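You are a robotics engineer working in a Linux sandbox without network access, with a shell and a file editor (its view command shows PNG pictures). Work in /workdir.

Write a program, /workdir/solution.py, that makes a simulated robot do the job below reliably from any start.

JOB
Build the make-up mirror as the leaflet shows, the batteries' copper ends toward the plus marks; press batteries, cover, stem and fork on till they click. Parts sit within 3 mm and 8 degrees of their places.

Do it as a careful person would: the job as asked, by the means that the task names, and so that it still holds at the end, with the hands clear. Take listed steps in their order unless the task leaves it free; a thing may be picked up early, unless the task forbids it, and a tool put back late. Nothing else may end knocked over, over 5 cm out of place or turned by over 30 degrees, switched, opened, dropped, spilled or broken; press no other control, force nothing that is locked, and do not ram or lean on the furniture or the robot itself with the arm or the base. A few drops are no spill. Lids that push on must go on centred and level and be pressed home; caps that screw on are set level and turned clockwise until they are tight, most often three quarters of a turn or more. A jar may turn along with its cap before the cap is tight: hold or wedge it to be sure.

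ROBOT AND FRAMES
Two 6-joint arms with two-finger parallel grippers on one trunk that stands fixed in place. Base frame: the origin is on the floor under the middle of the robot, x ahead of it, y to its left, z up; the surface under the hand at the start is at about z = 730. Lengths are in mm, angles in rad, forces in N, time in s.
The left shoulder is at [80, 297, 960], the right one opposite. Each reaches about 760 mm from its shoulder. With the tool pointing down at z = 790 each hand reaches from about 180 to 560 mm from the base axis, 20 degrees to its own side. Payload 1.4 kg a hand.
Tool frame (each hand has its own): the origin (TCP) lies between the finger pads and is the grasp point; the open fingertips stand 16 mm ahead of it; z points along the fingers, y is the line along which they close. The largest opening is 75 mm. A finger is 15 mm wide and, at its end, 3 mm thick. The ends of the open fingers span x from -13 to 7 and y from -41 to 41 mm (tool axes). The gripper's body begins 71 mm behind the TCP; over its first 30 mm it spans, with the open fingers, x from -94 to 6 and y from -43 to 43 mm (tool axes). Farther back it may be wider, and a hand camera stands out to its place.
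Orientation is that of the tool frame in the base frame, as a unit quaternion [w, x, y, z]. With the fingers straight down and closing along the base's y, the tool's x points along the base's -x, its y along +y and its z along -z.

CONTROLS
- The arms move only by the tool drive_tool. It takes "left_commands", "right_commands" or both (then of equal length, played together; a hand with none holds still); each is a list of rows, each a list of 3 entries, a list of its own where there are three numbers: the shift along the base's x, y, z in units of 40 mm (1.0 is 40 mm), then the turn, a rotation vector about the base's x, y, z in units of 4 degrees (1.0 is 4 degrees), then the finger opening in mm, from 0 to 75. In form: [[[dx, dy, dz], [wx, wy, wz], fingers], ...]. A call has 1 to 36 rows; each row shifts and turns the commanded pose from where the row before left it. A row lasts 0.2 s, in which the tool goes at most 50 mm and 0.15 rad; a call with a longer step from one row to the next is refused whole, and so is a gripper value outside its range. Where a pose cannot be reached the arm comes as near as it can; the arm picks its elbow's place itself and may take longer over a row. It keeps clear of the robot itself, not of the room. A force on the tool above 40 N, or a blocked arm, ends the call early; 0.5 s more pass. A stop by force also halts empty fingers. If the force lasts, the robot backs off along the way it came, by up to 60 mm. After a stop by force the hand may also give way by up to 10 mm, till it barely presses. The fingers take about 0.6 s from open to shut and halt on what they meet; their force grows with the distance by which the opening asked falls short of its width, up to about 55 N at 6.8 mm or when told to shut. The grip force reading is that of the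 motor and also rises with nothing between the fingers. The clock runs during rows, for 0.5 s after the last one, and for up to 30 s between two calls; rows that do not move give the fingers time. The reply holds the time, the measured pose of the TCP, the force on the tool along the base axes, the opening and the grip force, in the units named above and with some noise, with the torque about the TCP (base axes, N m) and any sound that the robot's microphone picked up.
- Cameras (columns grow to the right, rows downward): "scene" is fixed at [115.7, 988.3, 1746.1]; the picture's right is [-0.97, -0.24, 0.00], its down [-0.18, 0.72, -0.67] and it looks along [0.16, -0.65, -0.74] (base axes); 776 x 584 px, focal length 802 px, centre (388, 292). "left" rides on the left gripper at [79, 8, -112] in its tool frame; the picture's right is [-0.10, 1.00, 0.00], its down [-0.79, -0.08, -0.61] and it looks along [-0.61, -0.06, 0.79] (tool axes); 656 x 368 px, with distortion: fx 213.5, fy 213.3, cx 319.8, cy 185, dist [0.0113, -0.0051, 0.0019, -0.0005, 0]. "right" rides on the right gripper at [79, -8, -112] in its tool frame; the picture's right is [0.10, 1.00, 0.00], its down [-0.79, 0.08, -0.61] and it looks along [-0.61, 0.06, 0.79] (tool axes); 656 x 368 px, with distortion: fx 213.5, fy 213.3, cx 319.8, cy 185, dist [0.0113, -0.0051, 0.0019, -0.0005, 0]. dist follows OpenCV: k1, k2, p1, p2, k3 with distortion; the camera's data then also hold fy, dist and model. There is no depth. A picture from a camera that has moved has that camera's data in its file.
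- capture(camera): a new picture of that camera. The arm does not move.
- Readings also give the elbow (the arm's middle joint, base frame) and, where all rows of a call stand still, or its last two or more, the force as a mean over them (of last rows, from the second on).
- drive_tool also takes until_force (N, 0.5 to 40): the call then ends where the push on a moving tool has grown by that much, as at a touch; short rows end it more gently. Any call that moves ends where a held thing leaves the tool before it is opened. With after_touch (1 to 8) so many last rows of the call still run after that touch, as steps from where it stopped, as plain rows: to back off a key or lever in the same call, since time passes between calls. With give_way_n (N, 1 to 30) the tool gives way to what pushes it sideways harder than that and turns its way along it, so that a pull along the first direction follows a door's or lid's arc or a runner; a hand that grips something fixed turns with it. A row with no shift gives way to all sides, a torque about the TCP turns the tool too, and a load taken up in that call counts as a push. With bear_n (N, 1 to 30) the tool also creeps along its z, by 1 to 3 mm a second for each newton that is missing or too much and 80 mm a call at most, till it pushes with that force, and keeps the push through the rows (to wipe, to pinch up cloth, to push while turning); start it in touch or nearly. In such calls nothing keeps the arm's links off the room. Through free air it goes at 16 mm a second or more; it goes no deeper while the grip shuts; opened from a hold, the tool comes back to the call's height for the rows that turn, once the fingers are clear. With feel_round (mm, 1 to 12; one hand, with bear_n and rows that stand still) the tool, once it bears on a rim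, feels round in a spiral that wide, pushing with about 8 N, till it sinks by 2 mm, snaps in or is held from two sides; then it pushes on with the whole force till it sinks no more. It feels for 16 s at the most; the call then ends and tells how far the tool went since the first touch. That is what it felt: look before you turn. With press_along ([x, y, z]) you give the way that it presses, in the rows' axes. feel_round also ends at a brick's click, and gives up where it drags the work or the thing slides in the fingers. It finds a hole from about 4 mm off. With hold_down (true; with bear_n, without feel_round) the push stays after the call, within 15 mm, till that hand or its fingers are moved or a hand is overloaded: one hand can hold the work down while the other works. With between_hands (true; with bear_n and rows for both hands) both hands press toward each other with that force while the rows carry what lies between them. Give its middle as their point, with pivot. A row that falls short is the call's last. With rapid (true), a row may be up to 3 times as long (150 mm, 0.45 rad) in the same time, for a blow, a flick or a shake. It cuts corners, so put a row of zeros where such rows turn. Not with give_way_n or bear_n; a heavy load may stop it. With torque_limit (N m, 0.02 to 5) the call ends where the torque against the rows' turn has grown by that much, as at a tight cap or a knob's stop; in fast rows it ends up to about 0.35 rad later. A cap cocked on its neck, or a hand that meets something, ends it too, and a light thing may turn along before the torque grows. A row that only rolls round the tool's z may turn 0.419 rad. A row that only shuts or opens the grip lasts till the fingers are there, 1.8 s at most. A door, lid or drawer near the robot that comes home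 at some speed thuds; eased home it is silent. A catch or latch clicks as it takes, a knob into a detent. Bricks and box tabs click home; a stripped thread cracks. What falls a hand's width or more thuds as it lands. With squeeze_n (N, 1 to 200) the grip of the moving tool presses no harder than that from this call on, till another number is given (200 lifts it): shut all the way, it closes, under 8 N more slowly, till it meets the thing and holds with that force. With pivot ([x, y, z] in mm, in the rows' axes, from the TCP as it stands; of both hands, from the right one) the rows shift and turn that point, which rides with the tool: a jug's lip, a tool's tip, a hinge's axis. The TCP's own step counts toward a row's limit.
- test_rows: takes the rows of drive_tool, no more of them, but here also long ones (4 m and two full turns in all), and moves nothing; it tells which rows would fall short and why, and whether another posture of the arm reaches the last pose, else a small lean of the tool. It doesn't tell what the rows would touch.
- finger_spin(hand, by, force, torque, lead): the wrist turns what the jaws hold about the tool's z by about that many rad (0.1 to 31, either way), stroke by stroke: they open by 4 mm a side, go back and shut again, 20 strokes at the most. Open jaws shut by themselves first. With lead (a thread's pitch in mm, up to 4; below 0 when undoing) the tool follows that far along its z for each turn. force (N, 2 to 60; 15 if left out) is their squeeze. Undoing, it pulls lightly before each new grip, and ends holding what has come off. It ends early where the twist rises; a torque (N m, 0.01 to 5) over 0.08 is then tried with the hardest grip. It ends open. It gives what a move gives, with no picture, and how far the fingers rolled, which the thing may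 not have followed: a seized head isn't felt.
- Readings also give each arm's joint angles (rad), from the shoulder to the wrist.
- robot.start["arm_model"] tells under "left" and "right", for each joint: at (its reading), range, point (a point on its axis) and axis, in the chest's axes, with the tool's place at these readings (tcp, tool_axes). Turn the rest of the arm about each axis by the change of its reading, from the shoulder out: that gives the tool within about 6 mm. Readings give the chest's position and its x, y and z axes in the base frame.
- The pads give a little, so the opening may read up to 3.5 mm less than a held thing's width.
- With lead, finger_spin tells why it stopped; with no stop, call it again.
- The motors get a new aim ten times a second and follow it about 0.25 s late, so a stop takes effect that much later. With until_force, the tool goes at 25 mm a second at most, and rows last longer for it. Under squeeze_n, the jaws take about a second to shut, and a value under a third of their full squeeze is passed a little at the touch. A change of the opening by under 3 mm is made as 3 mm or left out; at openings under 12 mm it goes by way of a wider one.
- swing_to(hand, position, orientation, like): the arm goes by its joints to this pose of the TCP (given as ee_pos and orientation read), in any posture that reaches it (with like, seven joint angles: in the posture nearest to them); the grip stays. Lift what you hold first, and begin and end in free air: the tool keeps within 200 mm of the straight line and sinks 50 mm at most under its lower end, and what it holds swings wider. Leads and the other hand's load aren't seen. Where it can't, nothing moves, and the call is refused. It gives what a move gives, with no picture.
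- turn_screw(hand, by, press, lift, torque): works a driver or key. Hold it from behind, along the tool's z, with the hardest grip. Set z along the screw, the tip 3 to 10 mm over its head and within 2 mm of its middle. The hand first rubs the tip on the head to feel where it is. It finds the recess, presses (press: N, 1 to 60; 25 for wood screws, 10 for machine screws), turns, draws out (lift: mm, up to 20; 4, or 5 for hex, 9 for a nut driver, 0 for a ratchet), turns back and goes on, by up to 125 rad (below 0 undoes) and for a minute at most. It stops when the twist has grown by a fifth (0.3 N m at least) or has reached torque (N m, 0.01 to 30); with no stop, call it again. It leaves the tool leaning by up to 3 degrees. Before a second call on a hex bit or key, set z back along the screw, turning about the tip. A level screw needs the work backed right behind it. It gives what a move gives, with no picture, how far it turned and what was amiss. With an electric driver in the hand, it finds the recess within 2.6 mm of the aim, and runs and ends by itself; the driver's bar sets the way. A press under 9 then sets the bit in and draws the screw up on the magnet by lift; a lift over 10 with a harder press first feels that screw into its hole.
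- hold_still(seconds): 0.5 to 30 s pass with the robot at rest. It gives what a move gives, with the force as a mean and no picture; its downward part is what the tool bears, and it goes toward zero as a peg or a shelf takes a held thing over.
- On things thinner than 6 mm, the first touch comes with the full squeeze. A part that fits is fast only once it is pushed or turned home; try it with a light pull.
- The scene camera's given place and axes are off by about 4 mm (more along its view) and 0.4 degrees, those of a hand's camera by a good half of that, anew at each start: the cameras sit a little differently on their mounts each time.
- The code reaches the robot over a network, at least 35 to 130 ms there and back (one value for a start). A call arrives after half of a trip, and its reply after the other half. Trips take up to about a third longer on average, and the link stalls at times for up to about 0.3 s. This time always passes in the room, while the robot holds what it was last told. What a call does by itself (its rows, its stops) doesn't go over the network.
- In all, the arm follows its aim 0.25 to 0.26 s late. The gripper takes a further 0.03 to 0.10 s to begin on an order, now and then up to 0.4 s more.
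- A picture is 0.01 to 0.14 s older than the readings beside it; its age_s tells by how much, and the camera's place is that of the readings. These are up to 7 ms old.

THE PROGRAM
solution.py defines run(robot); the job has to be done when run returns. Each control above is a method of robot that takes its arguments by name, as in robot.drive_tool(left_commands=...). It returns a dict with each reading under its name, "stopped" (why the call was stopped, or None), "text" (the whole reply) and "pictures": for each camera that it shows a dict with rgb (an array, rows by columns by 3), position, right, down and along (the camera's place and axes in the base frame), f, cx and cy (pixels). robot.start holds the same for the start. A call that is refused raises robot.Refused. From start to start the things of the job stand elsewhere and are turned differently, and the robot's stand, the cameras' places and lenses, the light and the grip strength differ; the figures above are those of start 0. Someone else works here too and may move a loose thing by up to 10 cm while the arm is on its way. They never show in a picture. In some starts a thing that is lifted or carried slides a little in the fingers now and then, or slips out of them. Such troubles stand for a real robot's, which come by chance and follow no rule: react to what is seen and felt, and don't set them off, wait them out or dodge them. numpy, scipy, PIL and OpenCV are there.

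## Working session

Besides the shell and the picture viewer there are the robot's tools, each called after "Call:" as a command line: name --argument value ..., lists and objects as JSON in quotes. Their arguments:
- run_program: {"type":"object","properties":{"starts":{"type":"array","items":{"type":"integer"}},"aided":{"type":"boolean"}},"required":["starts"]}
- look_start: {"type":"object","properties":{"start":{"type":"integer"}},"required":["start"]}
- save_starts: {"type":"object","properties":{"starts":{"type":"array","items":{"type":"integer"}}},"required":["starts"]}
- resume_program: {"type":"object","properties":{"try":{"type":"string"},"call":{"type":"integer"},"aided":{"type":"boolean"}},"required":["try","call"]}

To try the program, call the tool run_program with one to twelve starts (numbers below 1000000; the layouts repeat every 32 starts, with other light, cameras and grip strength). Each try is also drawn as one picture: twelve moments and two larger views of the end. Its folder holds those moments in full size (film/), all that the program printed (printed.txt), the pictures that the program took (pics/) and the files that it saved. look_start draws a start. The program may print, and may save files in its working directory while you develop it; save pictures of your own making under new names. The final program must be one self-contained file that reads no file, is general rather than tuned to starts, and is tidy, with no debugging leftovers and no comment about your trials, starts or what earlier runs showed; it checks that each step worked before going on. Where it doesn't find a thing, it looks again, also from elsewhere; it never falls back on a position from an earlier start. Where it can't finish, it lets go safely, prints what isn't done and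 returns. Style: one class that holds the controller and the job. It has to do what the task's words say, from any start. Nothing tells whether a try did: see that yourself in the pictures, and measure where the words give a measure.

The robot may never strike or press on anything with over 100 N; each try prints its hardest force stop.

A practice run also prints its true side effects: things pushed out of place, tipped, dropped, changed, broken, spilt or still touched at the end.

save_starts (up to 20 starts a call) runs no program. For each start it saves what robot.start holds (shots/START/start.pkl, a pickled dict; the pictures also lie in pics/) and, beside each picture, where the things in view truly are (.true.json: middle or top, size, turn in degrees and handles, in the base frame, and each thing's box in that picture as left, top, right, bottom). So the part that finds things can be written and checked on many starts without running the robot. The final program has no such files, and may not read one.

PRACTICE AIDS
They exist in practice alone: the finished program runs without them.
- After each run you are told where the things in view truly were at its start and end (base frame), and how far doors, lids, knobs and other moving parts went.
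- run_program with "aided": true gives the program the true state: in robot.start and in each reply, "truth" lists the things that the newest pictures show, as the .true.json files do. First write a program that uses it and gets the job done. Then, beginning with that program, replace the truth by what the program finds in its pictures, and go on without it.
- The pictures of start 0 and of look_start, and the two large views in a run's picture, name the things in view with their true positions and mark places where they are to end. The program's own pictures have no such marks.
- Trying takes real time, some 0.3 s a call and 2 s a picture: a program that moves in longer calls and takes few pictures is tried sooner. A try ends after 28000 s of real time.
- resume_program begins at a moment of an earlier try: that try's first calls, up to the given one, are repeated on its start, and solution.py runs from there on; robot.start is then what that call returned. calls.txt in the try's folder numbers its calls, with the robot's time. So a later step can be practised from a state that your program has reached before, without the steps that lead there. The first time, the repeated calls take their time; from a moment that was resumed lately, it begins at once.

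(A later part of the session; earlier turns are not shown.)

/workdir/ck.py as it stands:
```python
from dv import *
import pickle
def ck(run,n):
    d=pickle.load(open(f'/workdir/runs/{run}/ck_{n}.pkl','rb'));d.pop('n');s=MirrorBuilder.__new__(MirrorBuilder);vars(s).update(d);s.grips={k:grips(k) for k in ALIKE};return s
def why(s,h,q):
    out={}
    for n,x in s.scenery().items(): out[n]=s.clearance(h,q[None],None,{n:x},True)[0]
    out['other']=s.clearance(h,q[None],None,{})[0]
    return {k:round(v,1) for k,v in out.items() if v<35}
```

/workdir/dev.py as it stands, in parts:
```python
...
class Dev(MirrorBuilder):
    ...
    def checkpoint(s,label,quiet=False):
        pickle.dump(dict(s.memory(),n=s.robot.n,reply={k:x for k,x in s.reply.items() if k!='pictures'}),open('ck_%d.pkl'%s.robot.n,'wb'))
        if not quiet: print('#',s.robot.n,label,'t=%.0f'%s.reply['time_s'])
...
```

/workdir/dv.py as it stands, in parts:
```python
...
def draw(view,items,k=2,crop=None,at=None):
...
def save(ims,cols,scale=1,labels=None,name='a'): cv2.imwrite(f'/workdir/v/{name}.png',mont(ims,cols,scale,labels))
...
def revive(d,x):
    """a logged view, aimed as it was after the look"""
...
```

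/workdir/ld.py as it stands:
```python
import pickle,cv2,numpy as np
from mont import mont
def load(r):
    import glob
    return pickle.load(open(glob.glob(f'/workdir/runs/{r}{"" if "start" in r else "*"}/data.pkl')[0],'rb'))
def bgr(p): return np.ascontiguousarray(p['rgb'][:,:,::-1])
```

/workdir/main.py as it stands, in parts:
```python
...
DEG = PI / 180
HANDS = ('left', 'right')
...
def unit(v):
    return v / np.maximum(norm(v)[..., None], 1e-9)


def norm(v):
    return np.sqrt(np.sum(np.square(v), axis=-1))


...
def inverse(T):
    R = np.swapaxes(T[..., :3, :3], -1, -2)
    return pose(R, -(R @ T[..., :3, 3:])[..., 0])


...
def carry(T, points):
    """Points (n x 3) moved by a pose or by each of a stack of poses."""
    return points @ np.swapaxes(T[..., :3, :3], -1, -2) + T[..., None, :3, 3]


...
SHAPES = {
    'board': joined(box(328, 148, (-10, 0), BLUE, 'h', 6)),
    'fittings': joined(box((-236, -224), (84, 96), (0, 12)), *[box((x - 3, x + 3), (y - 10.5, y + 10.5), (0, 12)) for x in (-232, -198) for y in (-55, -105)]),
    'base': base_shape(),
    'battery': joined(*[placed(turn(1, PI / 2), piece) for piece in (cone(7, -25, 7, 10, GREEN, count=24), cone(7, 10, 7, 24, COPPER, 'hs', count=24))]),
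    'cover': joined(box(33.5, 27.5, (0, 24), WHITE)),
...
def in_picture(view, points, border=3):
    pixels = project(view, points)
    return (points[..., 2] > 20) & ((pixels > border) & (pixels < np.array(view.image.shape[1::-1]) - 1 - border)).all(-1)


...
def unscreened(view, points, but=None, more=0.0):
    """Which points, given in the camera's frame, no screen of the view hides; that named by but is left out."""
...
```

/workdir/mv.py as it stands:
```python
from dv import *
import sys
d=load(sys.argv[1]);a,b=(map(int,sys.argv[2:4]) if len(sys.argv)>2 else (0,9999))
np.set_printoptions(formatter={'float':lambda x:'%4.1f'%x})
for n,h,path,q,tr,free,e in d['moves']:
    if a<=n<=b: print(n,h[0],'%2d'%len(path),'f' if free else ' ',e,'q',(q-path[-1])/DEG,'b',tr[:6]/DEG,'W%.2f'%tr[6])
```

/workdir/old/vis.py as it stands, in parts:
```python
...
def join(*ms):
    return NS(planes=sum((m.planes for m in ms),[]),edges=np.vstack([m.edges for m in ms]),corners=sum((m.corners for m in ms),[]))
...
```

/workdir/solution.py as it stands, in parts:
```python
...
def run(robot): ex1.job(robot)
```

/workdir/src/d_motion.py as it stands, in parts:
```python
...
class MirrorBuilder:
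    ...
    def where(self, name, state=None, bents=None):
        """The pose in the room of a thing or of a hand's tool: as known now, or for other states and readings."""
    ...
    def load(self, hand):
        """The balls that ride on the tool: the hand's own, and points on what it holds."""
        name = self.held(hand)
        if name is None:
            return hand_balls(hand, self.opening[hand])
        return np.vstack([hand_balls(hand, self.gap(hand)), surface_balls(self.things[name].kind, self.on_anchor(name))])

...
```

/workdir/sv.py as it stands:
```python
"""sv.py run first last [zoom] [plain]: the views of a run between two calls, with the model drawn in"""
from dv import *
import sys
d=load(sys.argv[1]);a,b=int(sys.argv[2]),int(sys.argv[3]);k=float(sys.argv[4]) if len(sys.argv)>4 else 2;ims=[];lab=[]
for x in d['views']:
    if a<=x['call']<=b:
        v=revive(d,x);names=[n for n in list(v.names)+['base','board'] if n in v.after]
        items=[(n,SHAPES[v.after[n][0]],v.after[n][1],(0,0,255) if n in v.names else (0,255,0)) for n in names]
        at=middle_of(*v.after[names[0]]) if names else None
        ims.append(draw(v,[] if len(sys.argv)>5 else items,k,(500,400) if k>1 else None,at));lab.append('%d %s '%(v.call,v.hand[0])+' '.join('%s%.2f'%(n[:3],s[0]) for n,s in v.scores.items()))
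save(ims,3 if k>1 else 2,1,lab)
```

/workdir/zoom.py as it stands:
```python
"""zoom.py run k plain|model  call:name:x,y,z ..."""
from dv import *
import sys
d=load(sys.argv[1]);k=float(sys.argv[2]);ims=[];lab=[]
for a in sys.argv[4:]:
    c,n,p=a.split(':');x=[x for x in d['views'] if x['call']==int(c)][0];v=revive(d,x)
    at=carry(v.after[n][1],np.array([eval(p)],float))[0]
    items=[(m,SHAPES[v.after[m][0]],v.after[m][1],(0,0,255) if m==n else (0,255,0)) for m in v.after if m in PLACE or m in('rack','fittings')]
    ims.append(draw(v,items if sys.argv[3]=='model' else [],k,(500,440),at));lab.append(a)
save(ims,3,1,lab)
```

View /workdir/v/a.png

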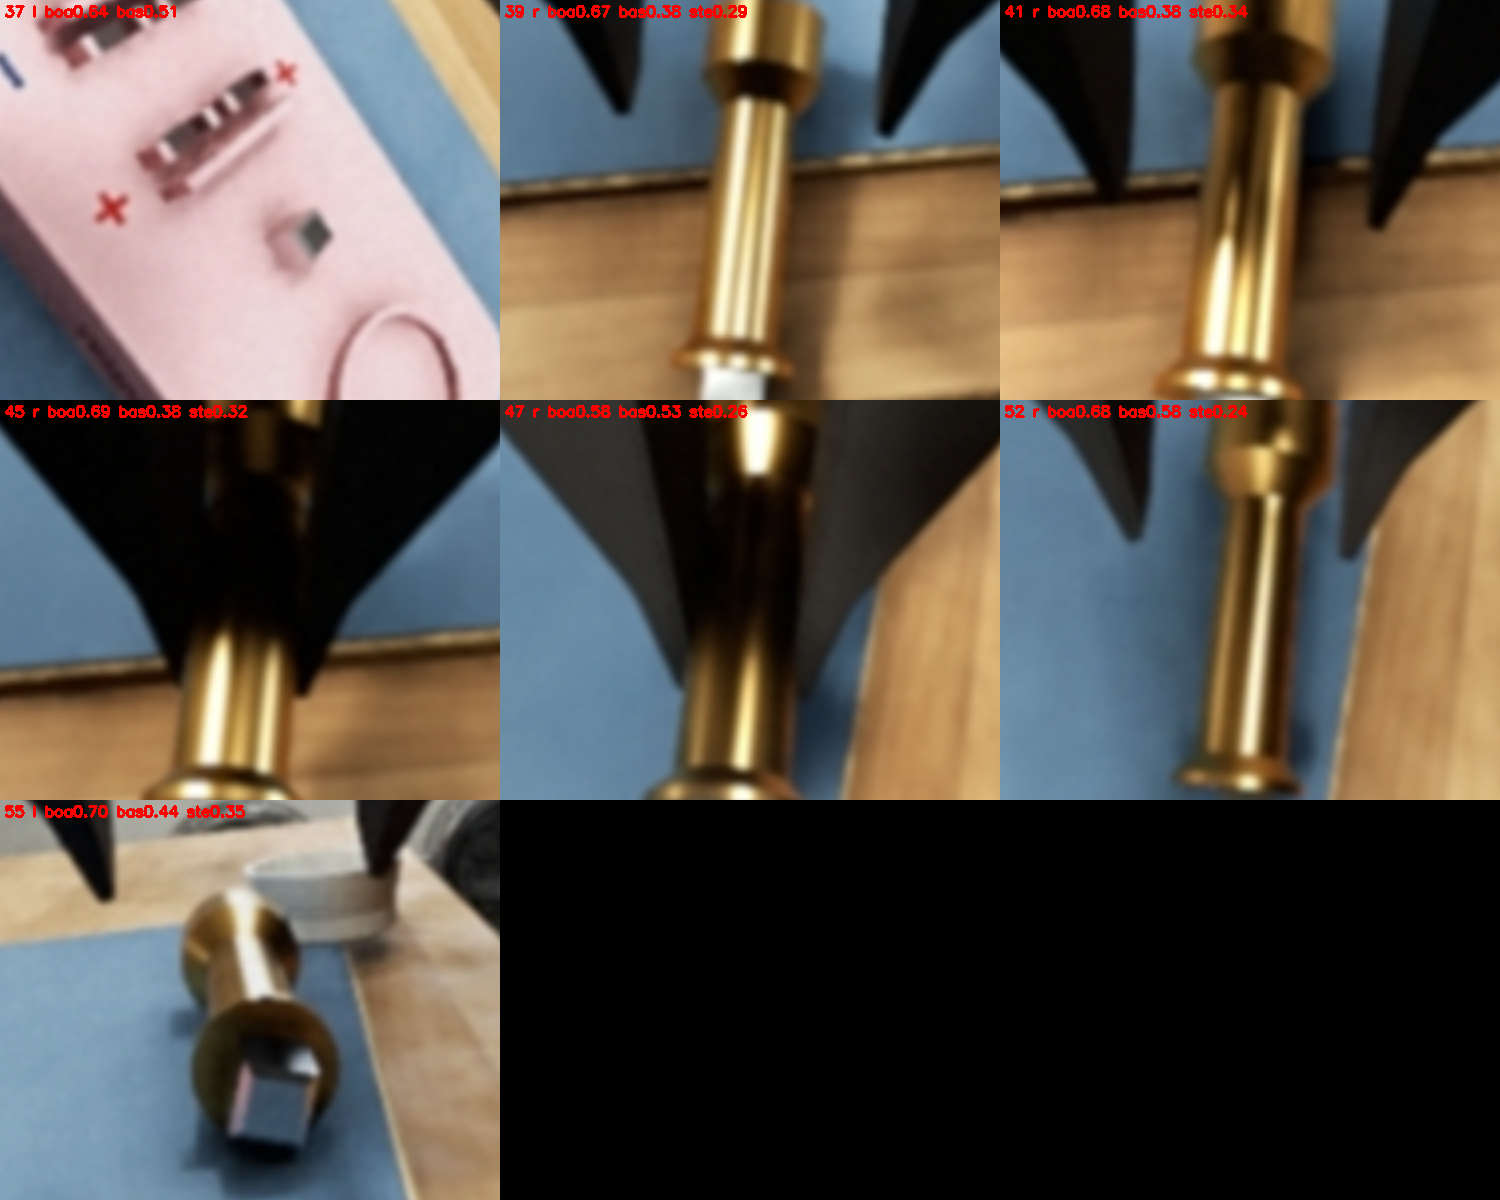

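```bash
cd /workdir && python - <<'E'
from dv import *
d=load('027_start35')
for x in d['views']:
    if 50<x['call']<130:
        T=x['after']['stem'][1];print(x['call'],x['hand'],[(t['centre'],{k:v for k,v in t.items() if k not in('centre','name','box')}) for t in x['truth'] if 'stem' in t['name']],'%.0f'%(np.arctan2(T[1,0],T[0,0])/DEG))
E
python zoom.py 027_start35 7 model $(for c in 55 61 67 69 71 77; do echo $c:stem:0,0,92; done) 2>&1 | tail -1
```

```text
52 right [([288.0, -135.0, 754.0], {'size': [30.0, 30.0, 99.0], 'yaw': -172.0, 'tilt': 92, 'foot_top_z': [734.0, 775.0]})] -165
55 left [([288.0, -135.0, 754.0], {'size': [30.0, 30.0, 99.0], 'yaw': -172.0, 'tilt': 92, 'foot_top_z': [734.0, 775.0]})] -163
67 left [([288.0, -135.0, 754.0], {'size': [30.0, 30.0, 99.0], 'yaw': -172.0, 'tilt': 92, 'foot_top_z': [734.0, 775.0]})] -163
71 left [([290.0, -135.0, 782.0], {'size': [30.0, 30.0, 99.0], 'yaw': -177.0, 'tilt': 92, 'foot_top_z': [763.0, 802.0]})] -163
73 left [([412.0, 48.0, 855.0], {'size': [30.0, 30.0, 99.0], 'yaw': 55.0, 'tilt': 2, 'foot_top_z': [805.0, 905.0]})] -85
75 left [([412.0, 50.0, 834.0], {'size': [30.0, 30.0, 99.0], 'yaw': 56.0, 'tilt': 0, 'foot_top_z': [784.0, 884.0]})] -84
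77 right [([412.0, 50.0, 834.0], {'size': [30.0, 30.0, 99.0], 'yaw': 56.0, 'tilt': 0, 'foot_top_z': [784.0, 883.0]})] -84
93 left [([414.0, 51.0, 836.0], {'size': [30.0, 30.0, 99.0], 'yaw': 56.0, 'tilt': 0, 'foot_top_z': [786.0, 885.0]})] -84
94 right [([414.0, 51.0, 836.0], {'size': [30.0, 30.0, 99.0], 'yaw': 56.0, 'tilt': 0, 'foot_top_z': [786.0, 885.0]})] -84
110 left [([414.0, 52.0, 835.0], {'size': [30.0, 30.0, 99.0], 'yaw': 57.0, 'tilt': 0, 'foot_top_z': [786.0, 885.0]})] -83
111 right [([414.0, 52.0, 835.0], {'size': [30.0, 30.0, 99.0], 'yaw': 57.0, 'tilt': 0, 'foot_top_z': [786.0, 885.0]})] -83
127 left [([414.0, 53.0, 835.0], {'size': [30.0, 30.0, 99.0], 'yaw': 57.0, 'tilt': 0, 'foot_top_z': [785.0, 885.0]})] -83
128 right [([414.0, 53.0, 835.0], {'size': [30.0, 30.0, 99.0], 'yaw': 57.0, 'tilt': 0, 'foot_top_z': [785.0, 885.0]})] -83
IndexError: list index out of range
```

```bash
cd /workdir && python zoom.py 027_start35 7 model $(for c in 55 67 71 75 77; do echo $c:stem:0,0,92; done) 77:stem:0,0,0 2>&1 | tail -1; python mv.py 027_start35 53 70
```

```text
53 r 16   [-0.9  1.2 -0.6] q [ 0.1 -0.3  0.3  0.0 -0.2 -0.6] b [ 0.1 -0.2 -0.0  0.0  0.1 -0.2] W1.03
54 l 26   [ 1.0  1.2 -1.4] q [ 0.1  0.2  0.2 -0.3  0.3 -0.2] b [ 0.0  0.0  0.0  0.0  0.0  0.0] W0.00
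56 l  9 f [ 0.3  3.2 -2.7] q [ 0.1  0.1  0.0  0.7  0.2 -0.1] b [-0.0 -0.0 -0.0 -0.4  0.0  0.0] W0.00
57 l  3 f [-0.4 -2.1  1.1] q [-0.2  0.0 -0.3  0.0  0.0 -0.0] b [-0.0 -0.1  0.1 -0.4 -0.0  0.0] W0.00
58 l  3 f [ 1.8  2.4 -0.7] q [ 0.3 -0.1  0.1  0.2  0.1 -0.2] b [-0.0 -0.0  0.0 -0.4 -0.0  0.0] W0.00
59 l  3 f [-1.9 -1.3 -1.0] q [-0.4  0.2 -0.1 -0.1  0.2  0.0] b [-0.0 -0.1  0.1 -0.4 -0.0  0.0] W0.00
60 l  3 f [ 0.9  1.4 -2.3] q [ 0.2  0.3  0.1 -0.3 -0.0 -0.1] b [-0.0 -0.2  0.0 -0.4 -0.0  0.0] W0.00
61 l  3 f [-1.0 -2.3  0.1] q [-0.3  0.2 -0.2 -0.1  0.2 -0.0] b [-0.0 -0.2  0.1 -0.3 -0.0  0.0] W0.00
62 l  3 f [-1.0  2.5 -2.2] q [-0.1  0.0  0.3  0.2  0.4 -0.1] b [-0.0 -0.2  0.0 -0.3 -0.0  0.0] W0.00
63 l  3 f [-1.0 -1.9  0.2] q [-0.2  0.1 -0.2 -0.1 -0.0  0.1] b [ 0.0 -0.2  0.0 -0.3  0.0  0.0] W0.00
64 l  3 f [ 0.5  3.1 -0.4] q [ 0.2 -0.3  0.4  0.2  0.1 -0.0] b [ 0.0 -0.2 -0.0 -0.3  0.0  0.0] W0.00
65 l  3 f [-1.4 -2.0  2.7] q [-0.3 -0.3  0.0 -0.1  0.1  0.1] b [ 0.0 -0.1 -0.0 -0.3  0.0  0.0] W0.00
66 l  3 f [ 1.6  2.1 -1.0] q [ 0.1  0.0  0.2 -0.1  0.4 -0.1] b [ 0.0 -0.1 -0.0 -0.3  0.0  0.0] W0.00
68 l  5   [ 1.0  1.0 -0.5] q [ 0.0  0.0  0.1  0.0  0.4  0.1] b [ 0.0 -0.1 -0.0 -0.3  0.0  0.0] W0.00
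70 l  6   [ 0.5 -1.3  1.1] q [-0.1  0.0 -0.1 -0.2  0.1 -0.1] b [ 0.0 -0.1 -0.0 -0.3  0.0  0.0] W1.00
```

View /workdir/v/a.png

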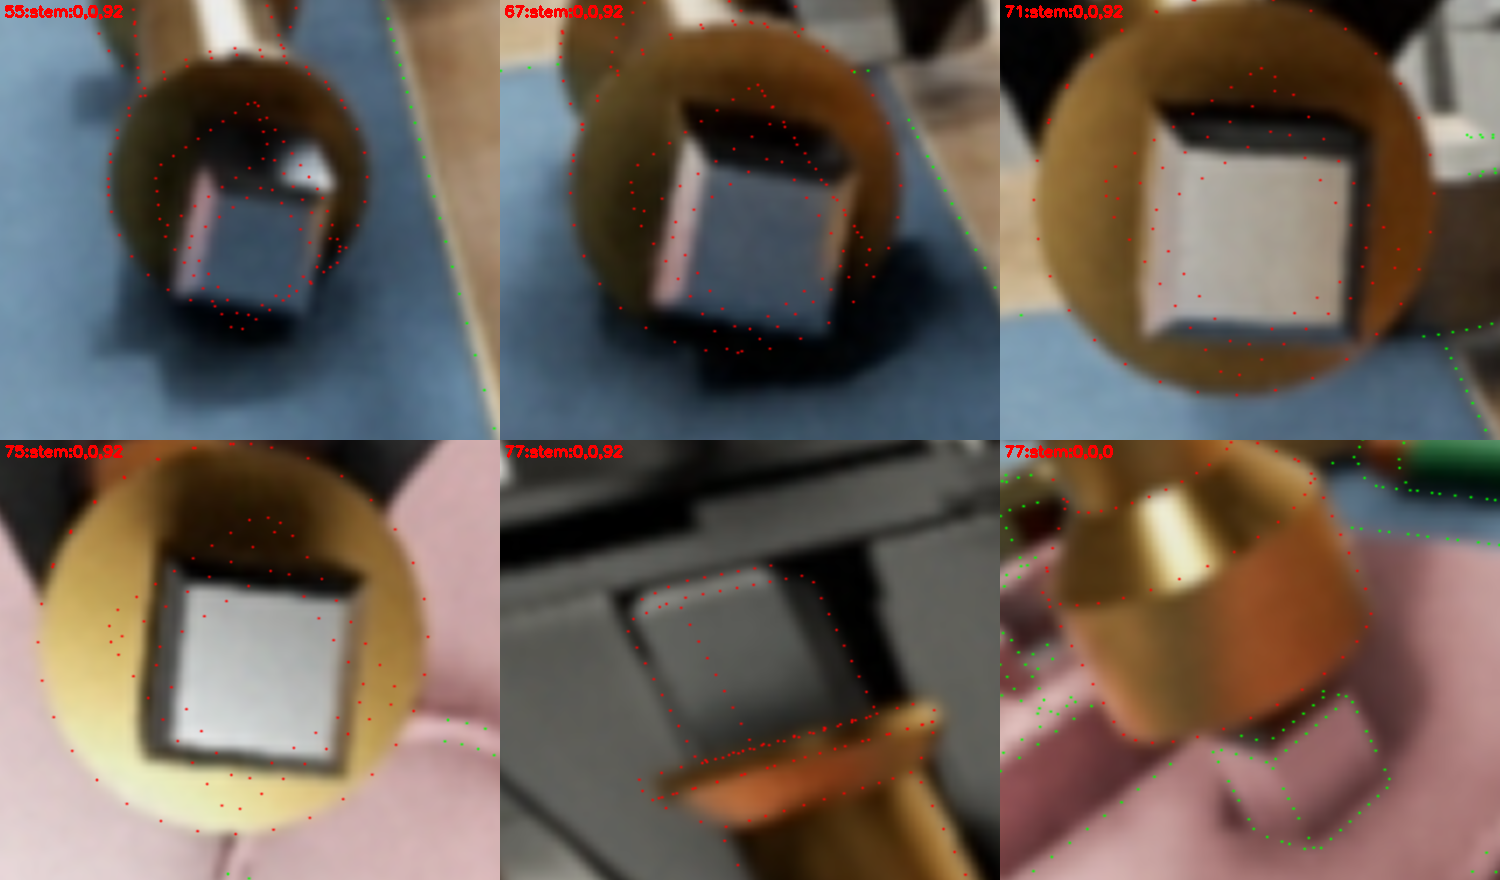

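```bash
cd /workdir && cat > near.py <<'E'
"""near.py kind x,y,z plain|model k run...: the closest views of a point of a part"""
from dv import *
import sys
n=sys.argv[1];P=np.array([eval(sys.argv[2])],float);P=np.vstack([P,P*(-1,1,1)]);c=[]
for r in sys.argv[5:]:
    d=load(r)
    for x in d['views']:
        if n in x.get('after',{}) and x['scores'].get(n,(0,))[0]>.2:
            v=None
            for p in carry(x['after'][n][1],P):
                l=carry(inverse(x['cam']),p[None])
                if 20<l[0,2]<190:
                    v=v or revive(d,x)
                    if in_picture(v,l,15)[0] and unscreened(v,l,n)[0]: c.append((l[0,2],r,v,p,unit(carry(inverse(x['after'][n][1]),x['cam'][None,:3,3])[0]-carry(inverse(x['after'][n][1]),p[None])[0])))
c.sort(key=lambda a:a[0]);ims=[];lab=[];dirs=[]
for z,r,v,p,u in c:
    if all(u@w<.97 for w in dirs) and len(ims)<9:
        dirs.append(u);ims.append(draw(v,[(n,SHAPES[v.after[n][0]],v.after[n][1],(0,0,255))]*(sys.argv[3]=='model'),float(sys.argv[4])*z/100,(500,400),p));lab.append('%s %d %s'%(r[:3],v.call,u.round(1)))
save(ims,3,1,lab)
E
python near.py fork 67,0,95 model 4.5 027_start33 026_start33 024_start34; cp v/a.png v/b.png; python near.py mirror 64,0,0 model 4.5 027_start33 026_start33 024_start34
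```

```text
(no output)
```

View /workdir/v/b.png

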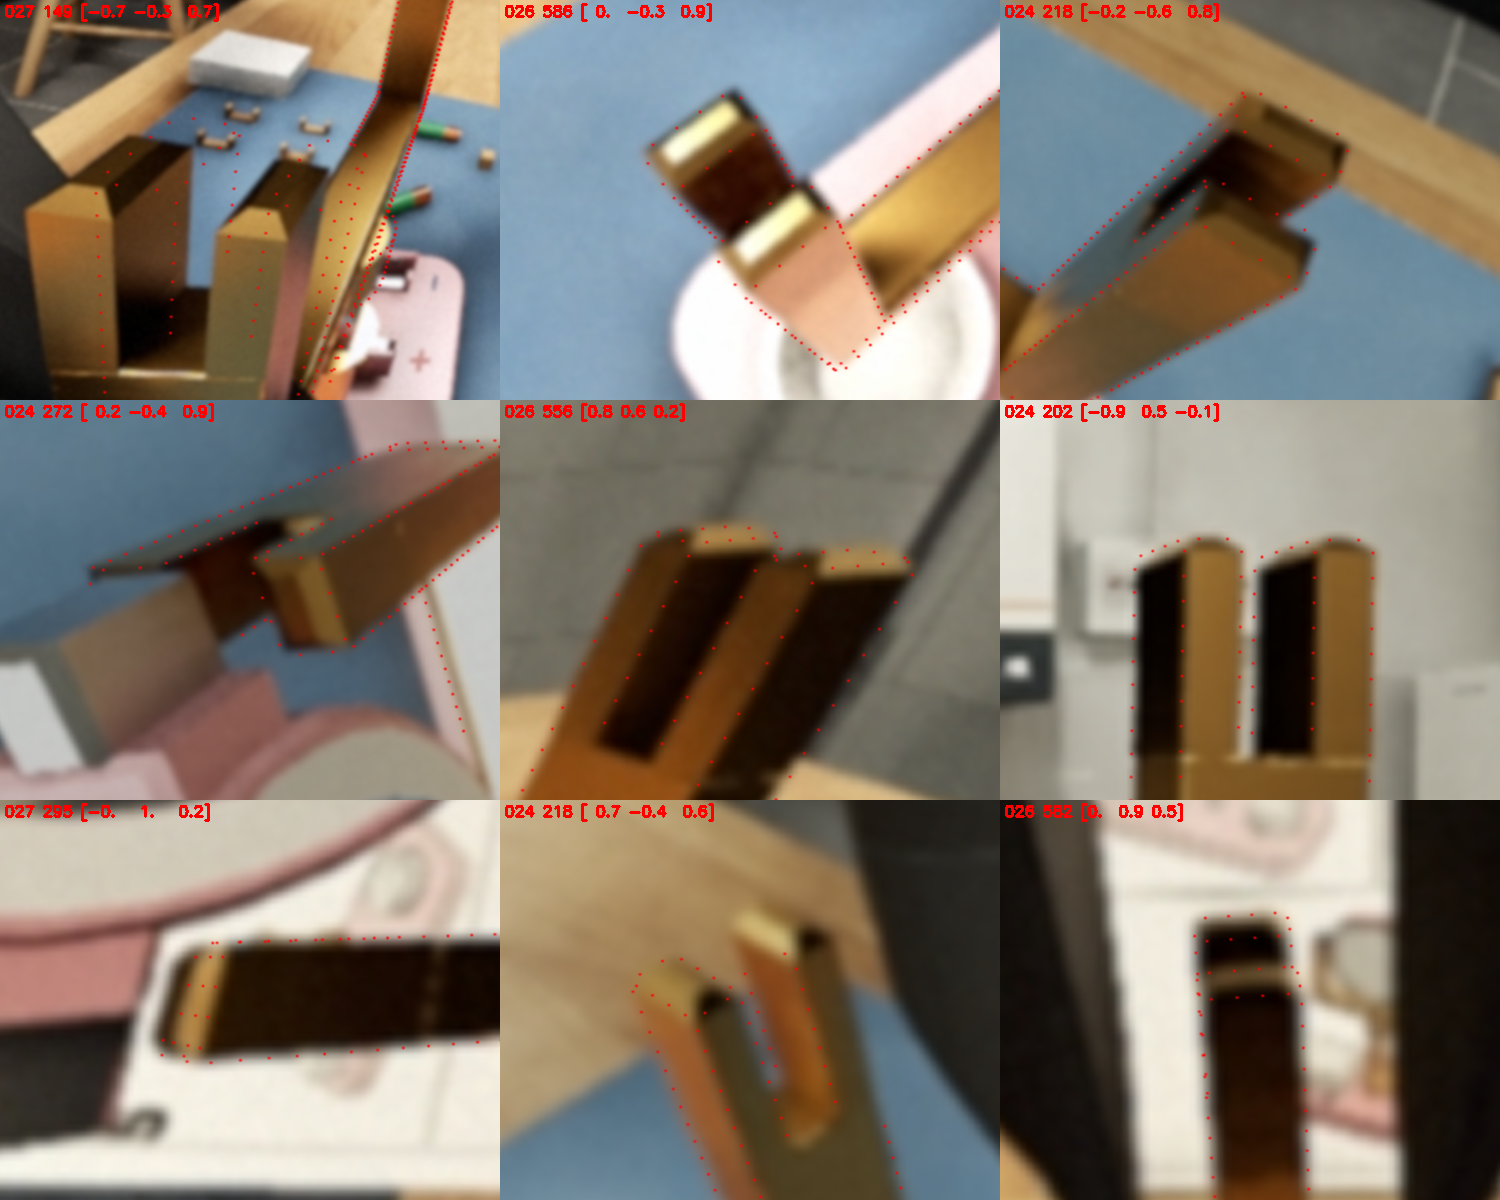

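View /workdir/v/a.png

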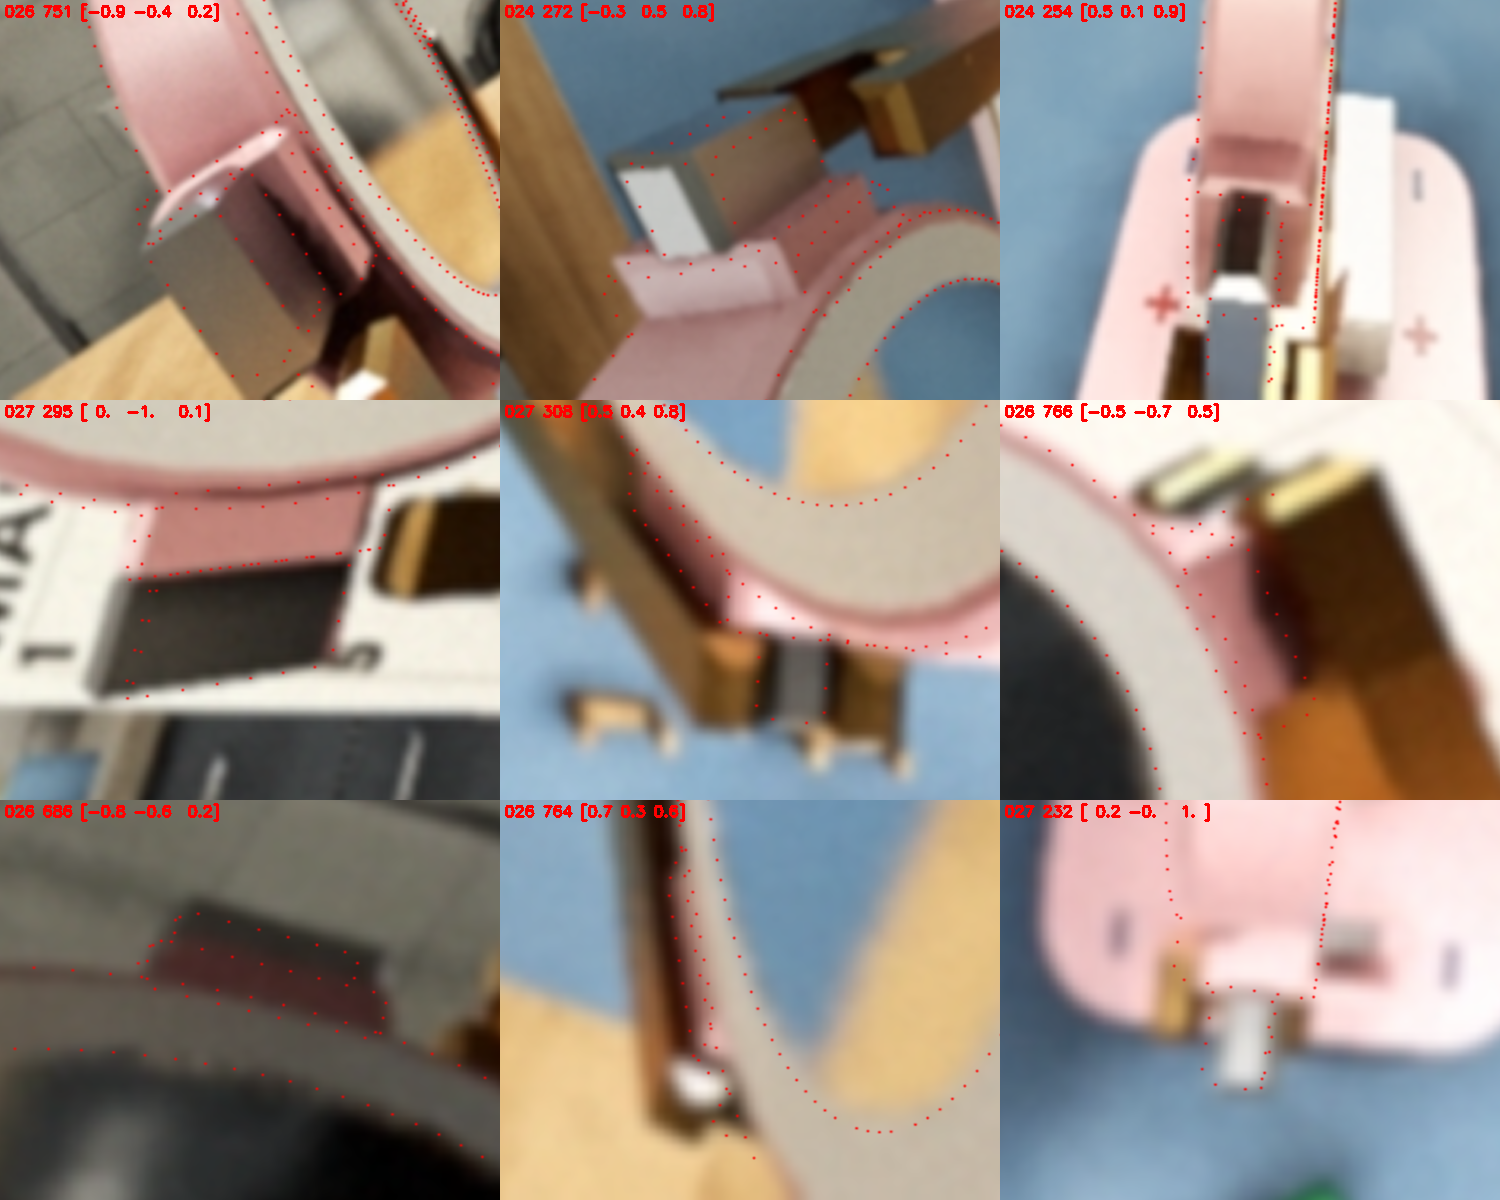

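```bash
cd /workdir && cat > tr.py <<'E'
"""tr.py run name a b: estimate against truth, in the base's frame"""
from dv import *
import sys
d=load(sys.argv[1]);n=sys.argv[2];np.set_printoptions(precision=1)
for x in d['views']:
    if int(sys.argv[3])<=x['call']<=int(sys.argv[4]) and n in x.get('after',{}):
        k,T=x['after'][n];t=[t for t in x['truth'] or [] if t['name'].endswith(k)];c=carry(T,((SHAPES[k].low+SHAPES[k].high)/2)[None])[0]
        t=min(t,key=lambda t:norm(c-t['centre'])) if t else None
        print(x['call'],x['hand'][0],' '.join('%s%.2f'%(m[:3],s[0]) for m,s in x['scores'].items()),'est',c,'tilt %.0f yaw %.0f'%(np.arccos(min(1,T[2,2]))/DEG,np.arctan2(T[1,0],T[0,0])/DEG),t and ('err',c-t['centre'],t.get('tilt'),t.get('yaw')),'gap',x['gaps'][x['hand']])
E
python tr.py 027_start33 mirror 219 296 | sed 's/array//'; python sv.py 027_start33 226 248 1.3
```

```text
221 r boa0.62 bas0.53 mir0.56 est [ 537.2 -240.6  799.4] tilt 0 yaw -83 ('err', ([-2.8, -2.6,  0.4]), 0, -84.0) gap 36.0
223 r boa0.55 bas0.53 mir0.50 est [ 537.1 -240.6  799.7] tilt 0 yaw -83 ('err', ([-2.9, -2.6,  0.7]), 0, -84.0) gap 36.0
227 r boa0.62 bas0.59 mir0.52 est [ 533.1 -240.5  839.1] tilt 1 yaw -84 ('err', ([-3.9, -2.5,  2.1]), 0, -84.0) gap 13.8
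229 r boa0.61 bas0.63 ste0.00 for0.30 mir0.18 est [443.  -22.2 981.7] tilt 1 yaw -84 ('err', ([-3. , -2.2,  1.7]), 1, -84.0) gap 13.8
230 r boa0.60 bas0.62 ste0.00 for0.29 mir0.20 est [443.1 -22.2 982. ] tilt 1 yaw -84 ('err', ([-2.9, -2.2,  2. ]), 1, -84.0) gap 13.8
232 r boa0.66 bas0.65 ste0.00 for0.35 mir0.27 est [442.8 -24.5 969.2] tilt 4 yaw -87 ('err', ([-4.2, -4.5, 10.2]), 1, -84.0) gap 13.8
248 r boa0.66 bas0.61 ste0.00 for0.14 mir0.27 est [445.5 -26.  972.9] tilt 4 yaw -84 ('err', ([-4.5, -3. ,  9.9]), 4, -81.0) gap 13.8
249 l boa0.72 bas0.00 ste0.00 for0.00 mir0.00 est [445.5 -26.  972.9] tilt 4 yaw -84 ('err', ([-4.5, -3. ,  9.9]), 4, -81.0) gap 26.4
261 r boa0.65 bas0.66 ste0.00 for0.23 mir0.28 est [446.  -21.7 971.2] tilt 1 yaw -83 ('err', ([-5. ,  1.3,  4.2]), 10, -81.0) gap 13.8
262 l boa0.75 bas0.00 ste0.00 for0.00 mir0.00 est [446.  -21.7 971.2] tilt 1 yaw -83 ('err', ([-5. ,  1.3,  4.2]), 10, -81.0) gap 26.4
273 r boa0.65 bas0.64 ste0.00 for0.25 mir0.20 est [446.  -20.7 972.4] tilt 0 yaw -84 ('err', ([-5. ,  2.3,  4.4]), 11, -82.0) gap 13.8
274 r boa0.64 bas0.65 ste0.00 for0.26 mir0.30 est [446.6 -26.5 974.9] tilt 10 yaw -84 ('err', ([-4.4, -3.5,  6.9]), 11, -82.0) gap 13.8
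275 l boa0.76 bas0.00 ste0.00 for0.00 mir0.00 est [446.6 -26.5 974.9] tilt 10 yaw -84 ('err', ([-4.4, -3.5,  6.9]), 11, -82.0) gap 26.4
291 r boa0.62 bas0.82 ste0.00 for0.00 mir0.36 est [444.1 -17.8 971.1] tilt 3 yaw -83 ('err', ([-2.9, -4.8,  8.1]), 3, -82.0) gap 13.8
292 l boa0.75 bas0.00 ste0.00 for0.00 mir0.00 est [444.1 -17.8 971.1] tilt 3 yaw -83 ('err', ([-2.9, -3.8,  8.1]), 3, -82.0) gap 26.4
293 r boa0.63 bas0.83 ste0.00 for0.00 mir0.36 est [444.7 -17.7 971.1] tilt 4 yaw -83 ('err', ([-2.3, -3.7,  8.1]), 3, -82.0) gap 13.8
295 l boa0.71 bas0.45 ste0.27 for0.49 mir0.27 est [445.2 -15.  964.4] tilt 5 yaw -82 ('err', ([-1.8, -1. ,  1.4]), 3, -82.0) gap 0.0
```

View /workdir/v/a.png

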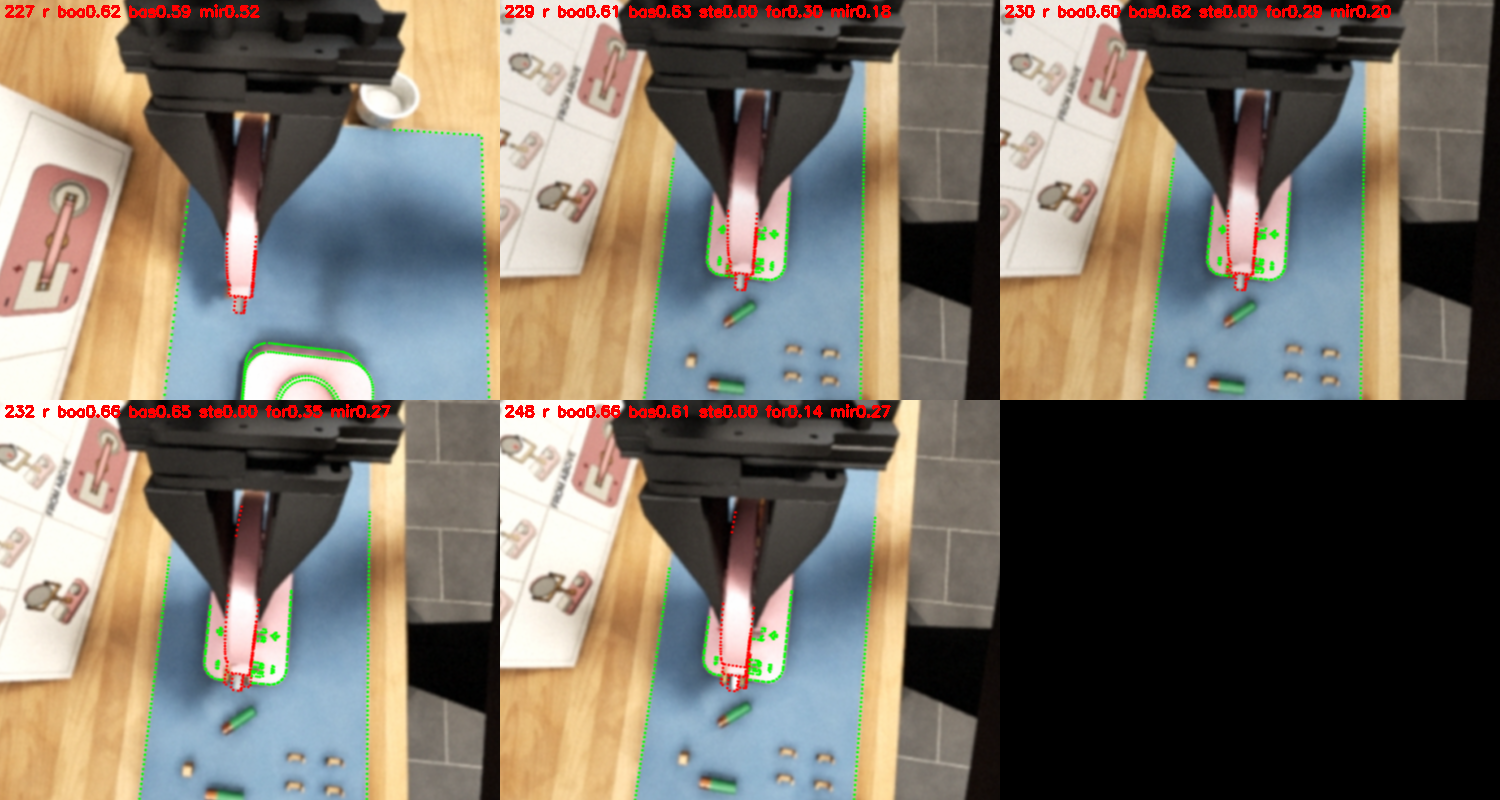

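```bash
cd /workdir
cat > t32.py <<'E'
from dv import *
R=[]
for r in ('026_start33','027_start33','027_start35','024_start34','023_start34'):
    try: d=load(r)
    except Exception: continue
    last={};hd={h:np.zeros(6) for h in HANDS}
    for n,h,path,q,tr,free,e in d['moves']:
        if h in last and last[h][0]==n-1 and free:
            for j in range(6):
                want=path[-1][j]-last[h][1][j];R.append((j,abs(want)/DEG,(q[j]-last[h][1][j])*np.sign(want)/DEG,np.sign(want)==hd[h][j]))
        if h in last: hd[h]=np.where(np.abs(q-last[h][1])>.15*DEG,np.sign(q-last[h][1]),hd[h])
        last[h]=n,q
R=np.array(R)
for same in (1,0):
  for j in range(6):
    o=''
    for a,b in ((.15,.25),(.25,.4),(.4,.6),(.6,.9),(.9,1.5),(1.5,4)):
        x=R[(R[:,0]==j)&(R[:,3]==same)&(R[:,1]>a)&(R[:,1]<b)];e=x[:,2]-x[:,1]
        o+=' | %3d %5.2f %4.2f'%(len(x),e.mean(),e.std()) if len(x)>1 else ' |               '
    print(same,j,o)
E
python t32.py
```

```text
1 0  |  51 -0.16 0.09 |  27 -0.17 0.08 |   2 -0.25 0.24 |                |                |               
1 1  |   4 -0.17 0.04 |   6 -0.14 0.24 |   6 -0.08 0.16 |   6 -0.05 0.23 |   4 -0.18 0.20 |               
1 2  |  22 -0.20 0.08 |  22 -0.19 0.15 |   2 -0.23 0.03 |                |                |   7 -0.11 0.27
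1 3  |                |                |   3  0.43 0.32 |                |                |   6 -0.15 0.26
1 4  |  41 -0.15 0.08 |  11 -0.16 0.21 |   4 -0.33 0.11 |                |                |               
1 5  |  22 -0.06 0.17 |   5 -0.10 0.12 |                |                |                |               
0 0  |  40 -0.10 0.10 |  36 -0.13 0.16 |   6 -0.09 0.08 |   8 -0.03 0.09 |   4 -0.10 0.19 |               
0 1  |   4 -0.17 0.15 |  11 -0.06 0.20 |  17 -0.05 0.25 |  34 -0.05 0.22 |  40 -0.02 0.25 | 128 -0.05 0.24
0 2  |  18  0.03 0.26 |  12  0.10 0.44 |  12  0.04 0.40 |  22 -0.06 0.32 |  45 -0.05 0.33 |  63 -0.16 0.39
0 3  |                |                |                |   6  0.26 0.33 |  74 -0.01 0.32 | 188 -0.00 0.36
0 4  |  38 -0.15 0.11 |  18 -0.13 0.20 |   5 -0.09 0.11 |   2  0.01 0.01 |                |               
0 5  |  28  0.04 0.15 |  17 -0.02 0.21 |  12  0.08 0.19 |   6 -0.01 0.19 |   4  0.00 0.10 |               
```

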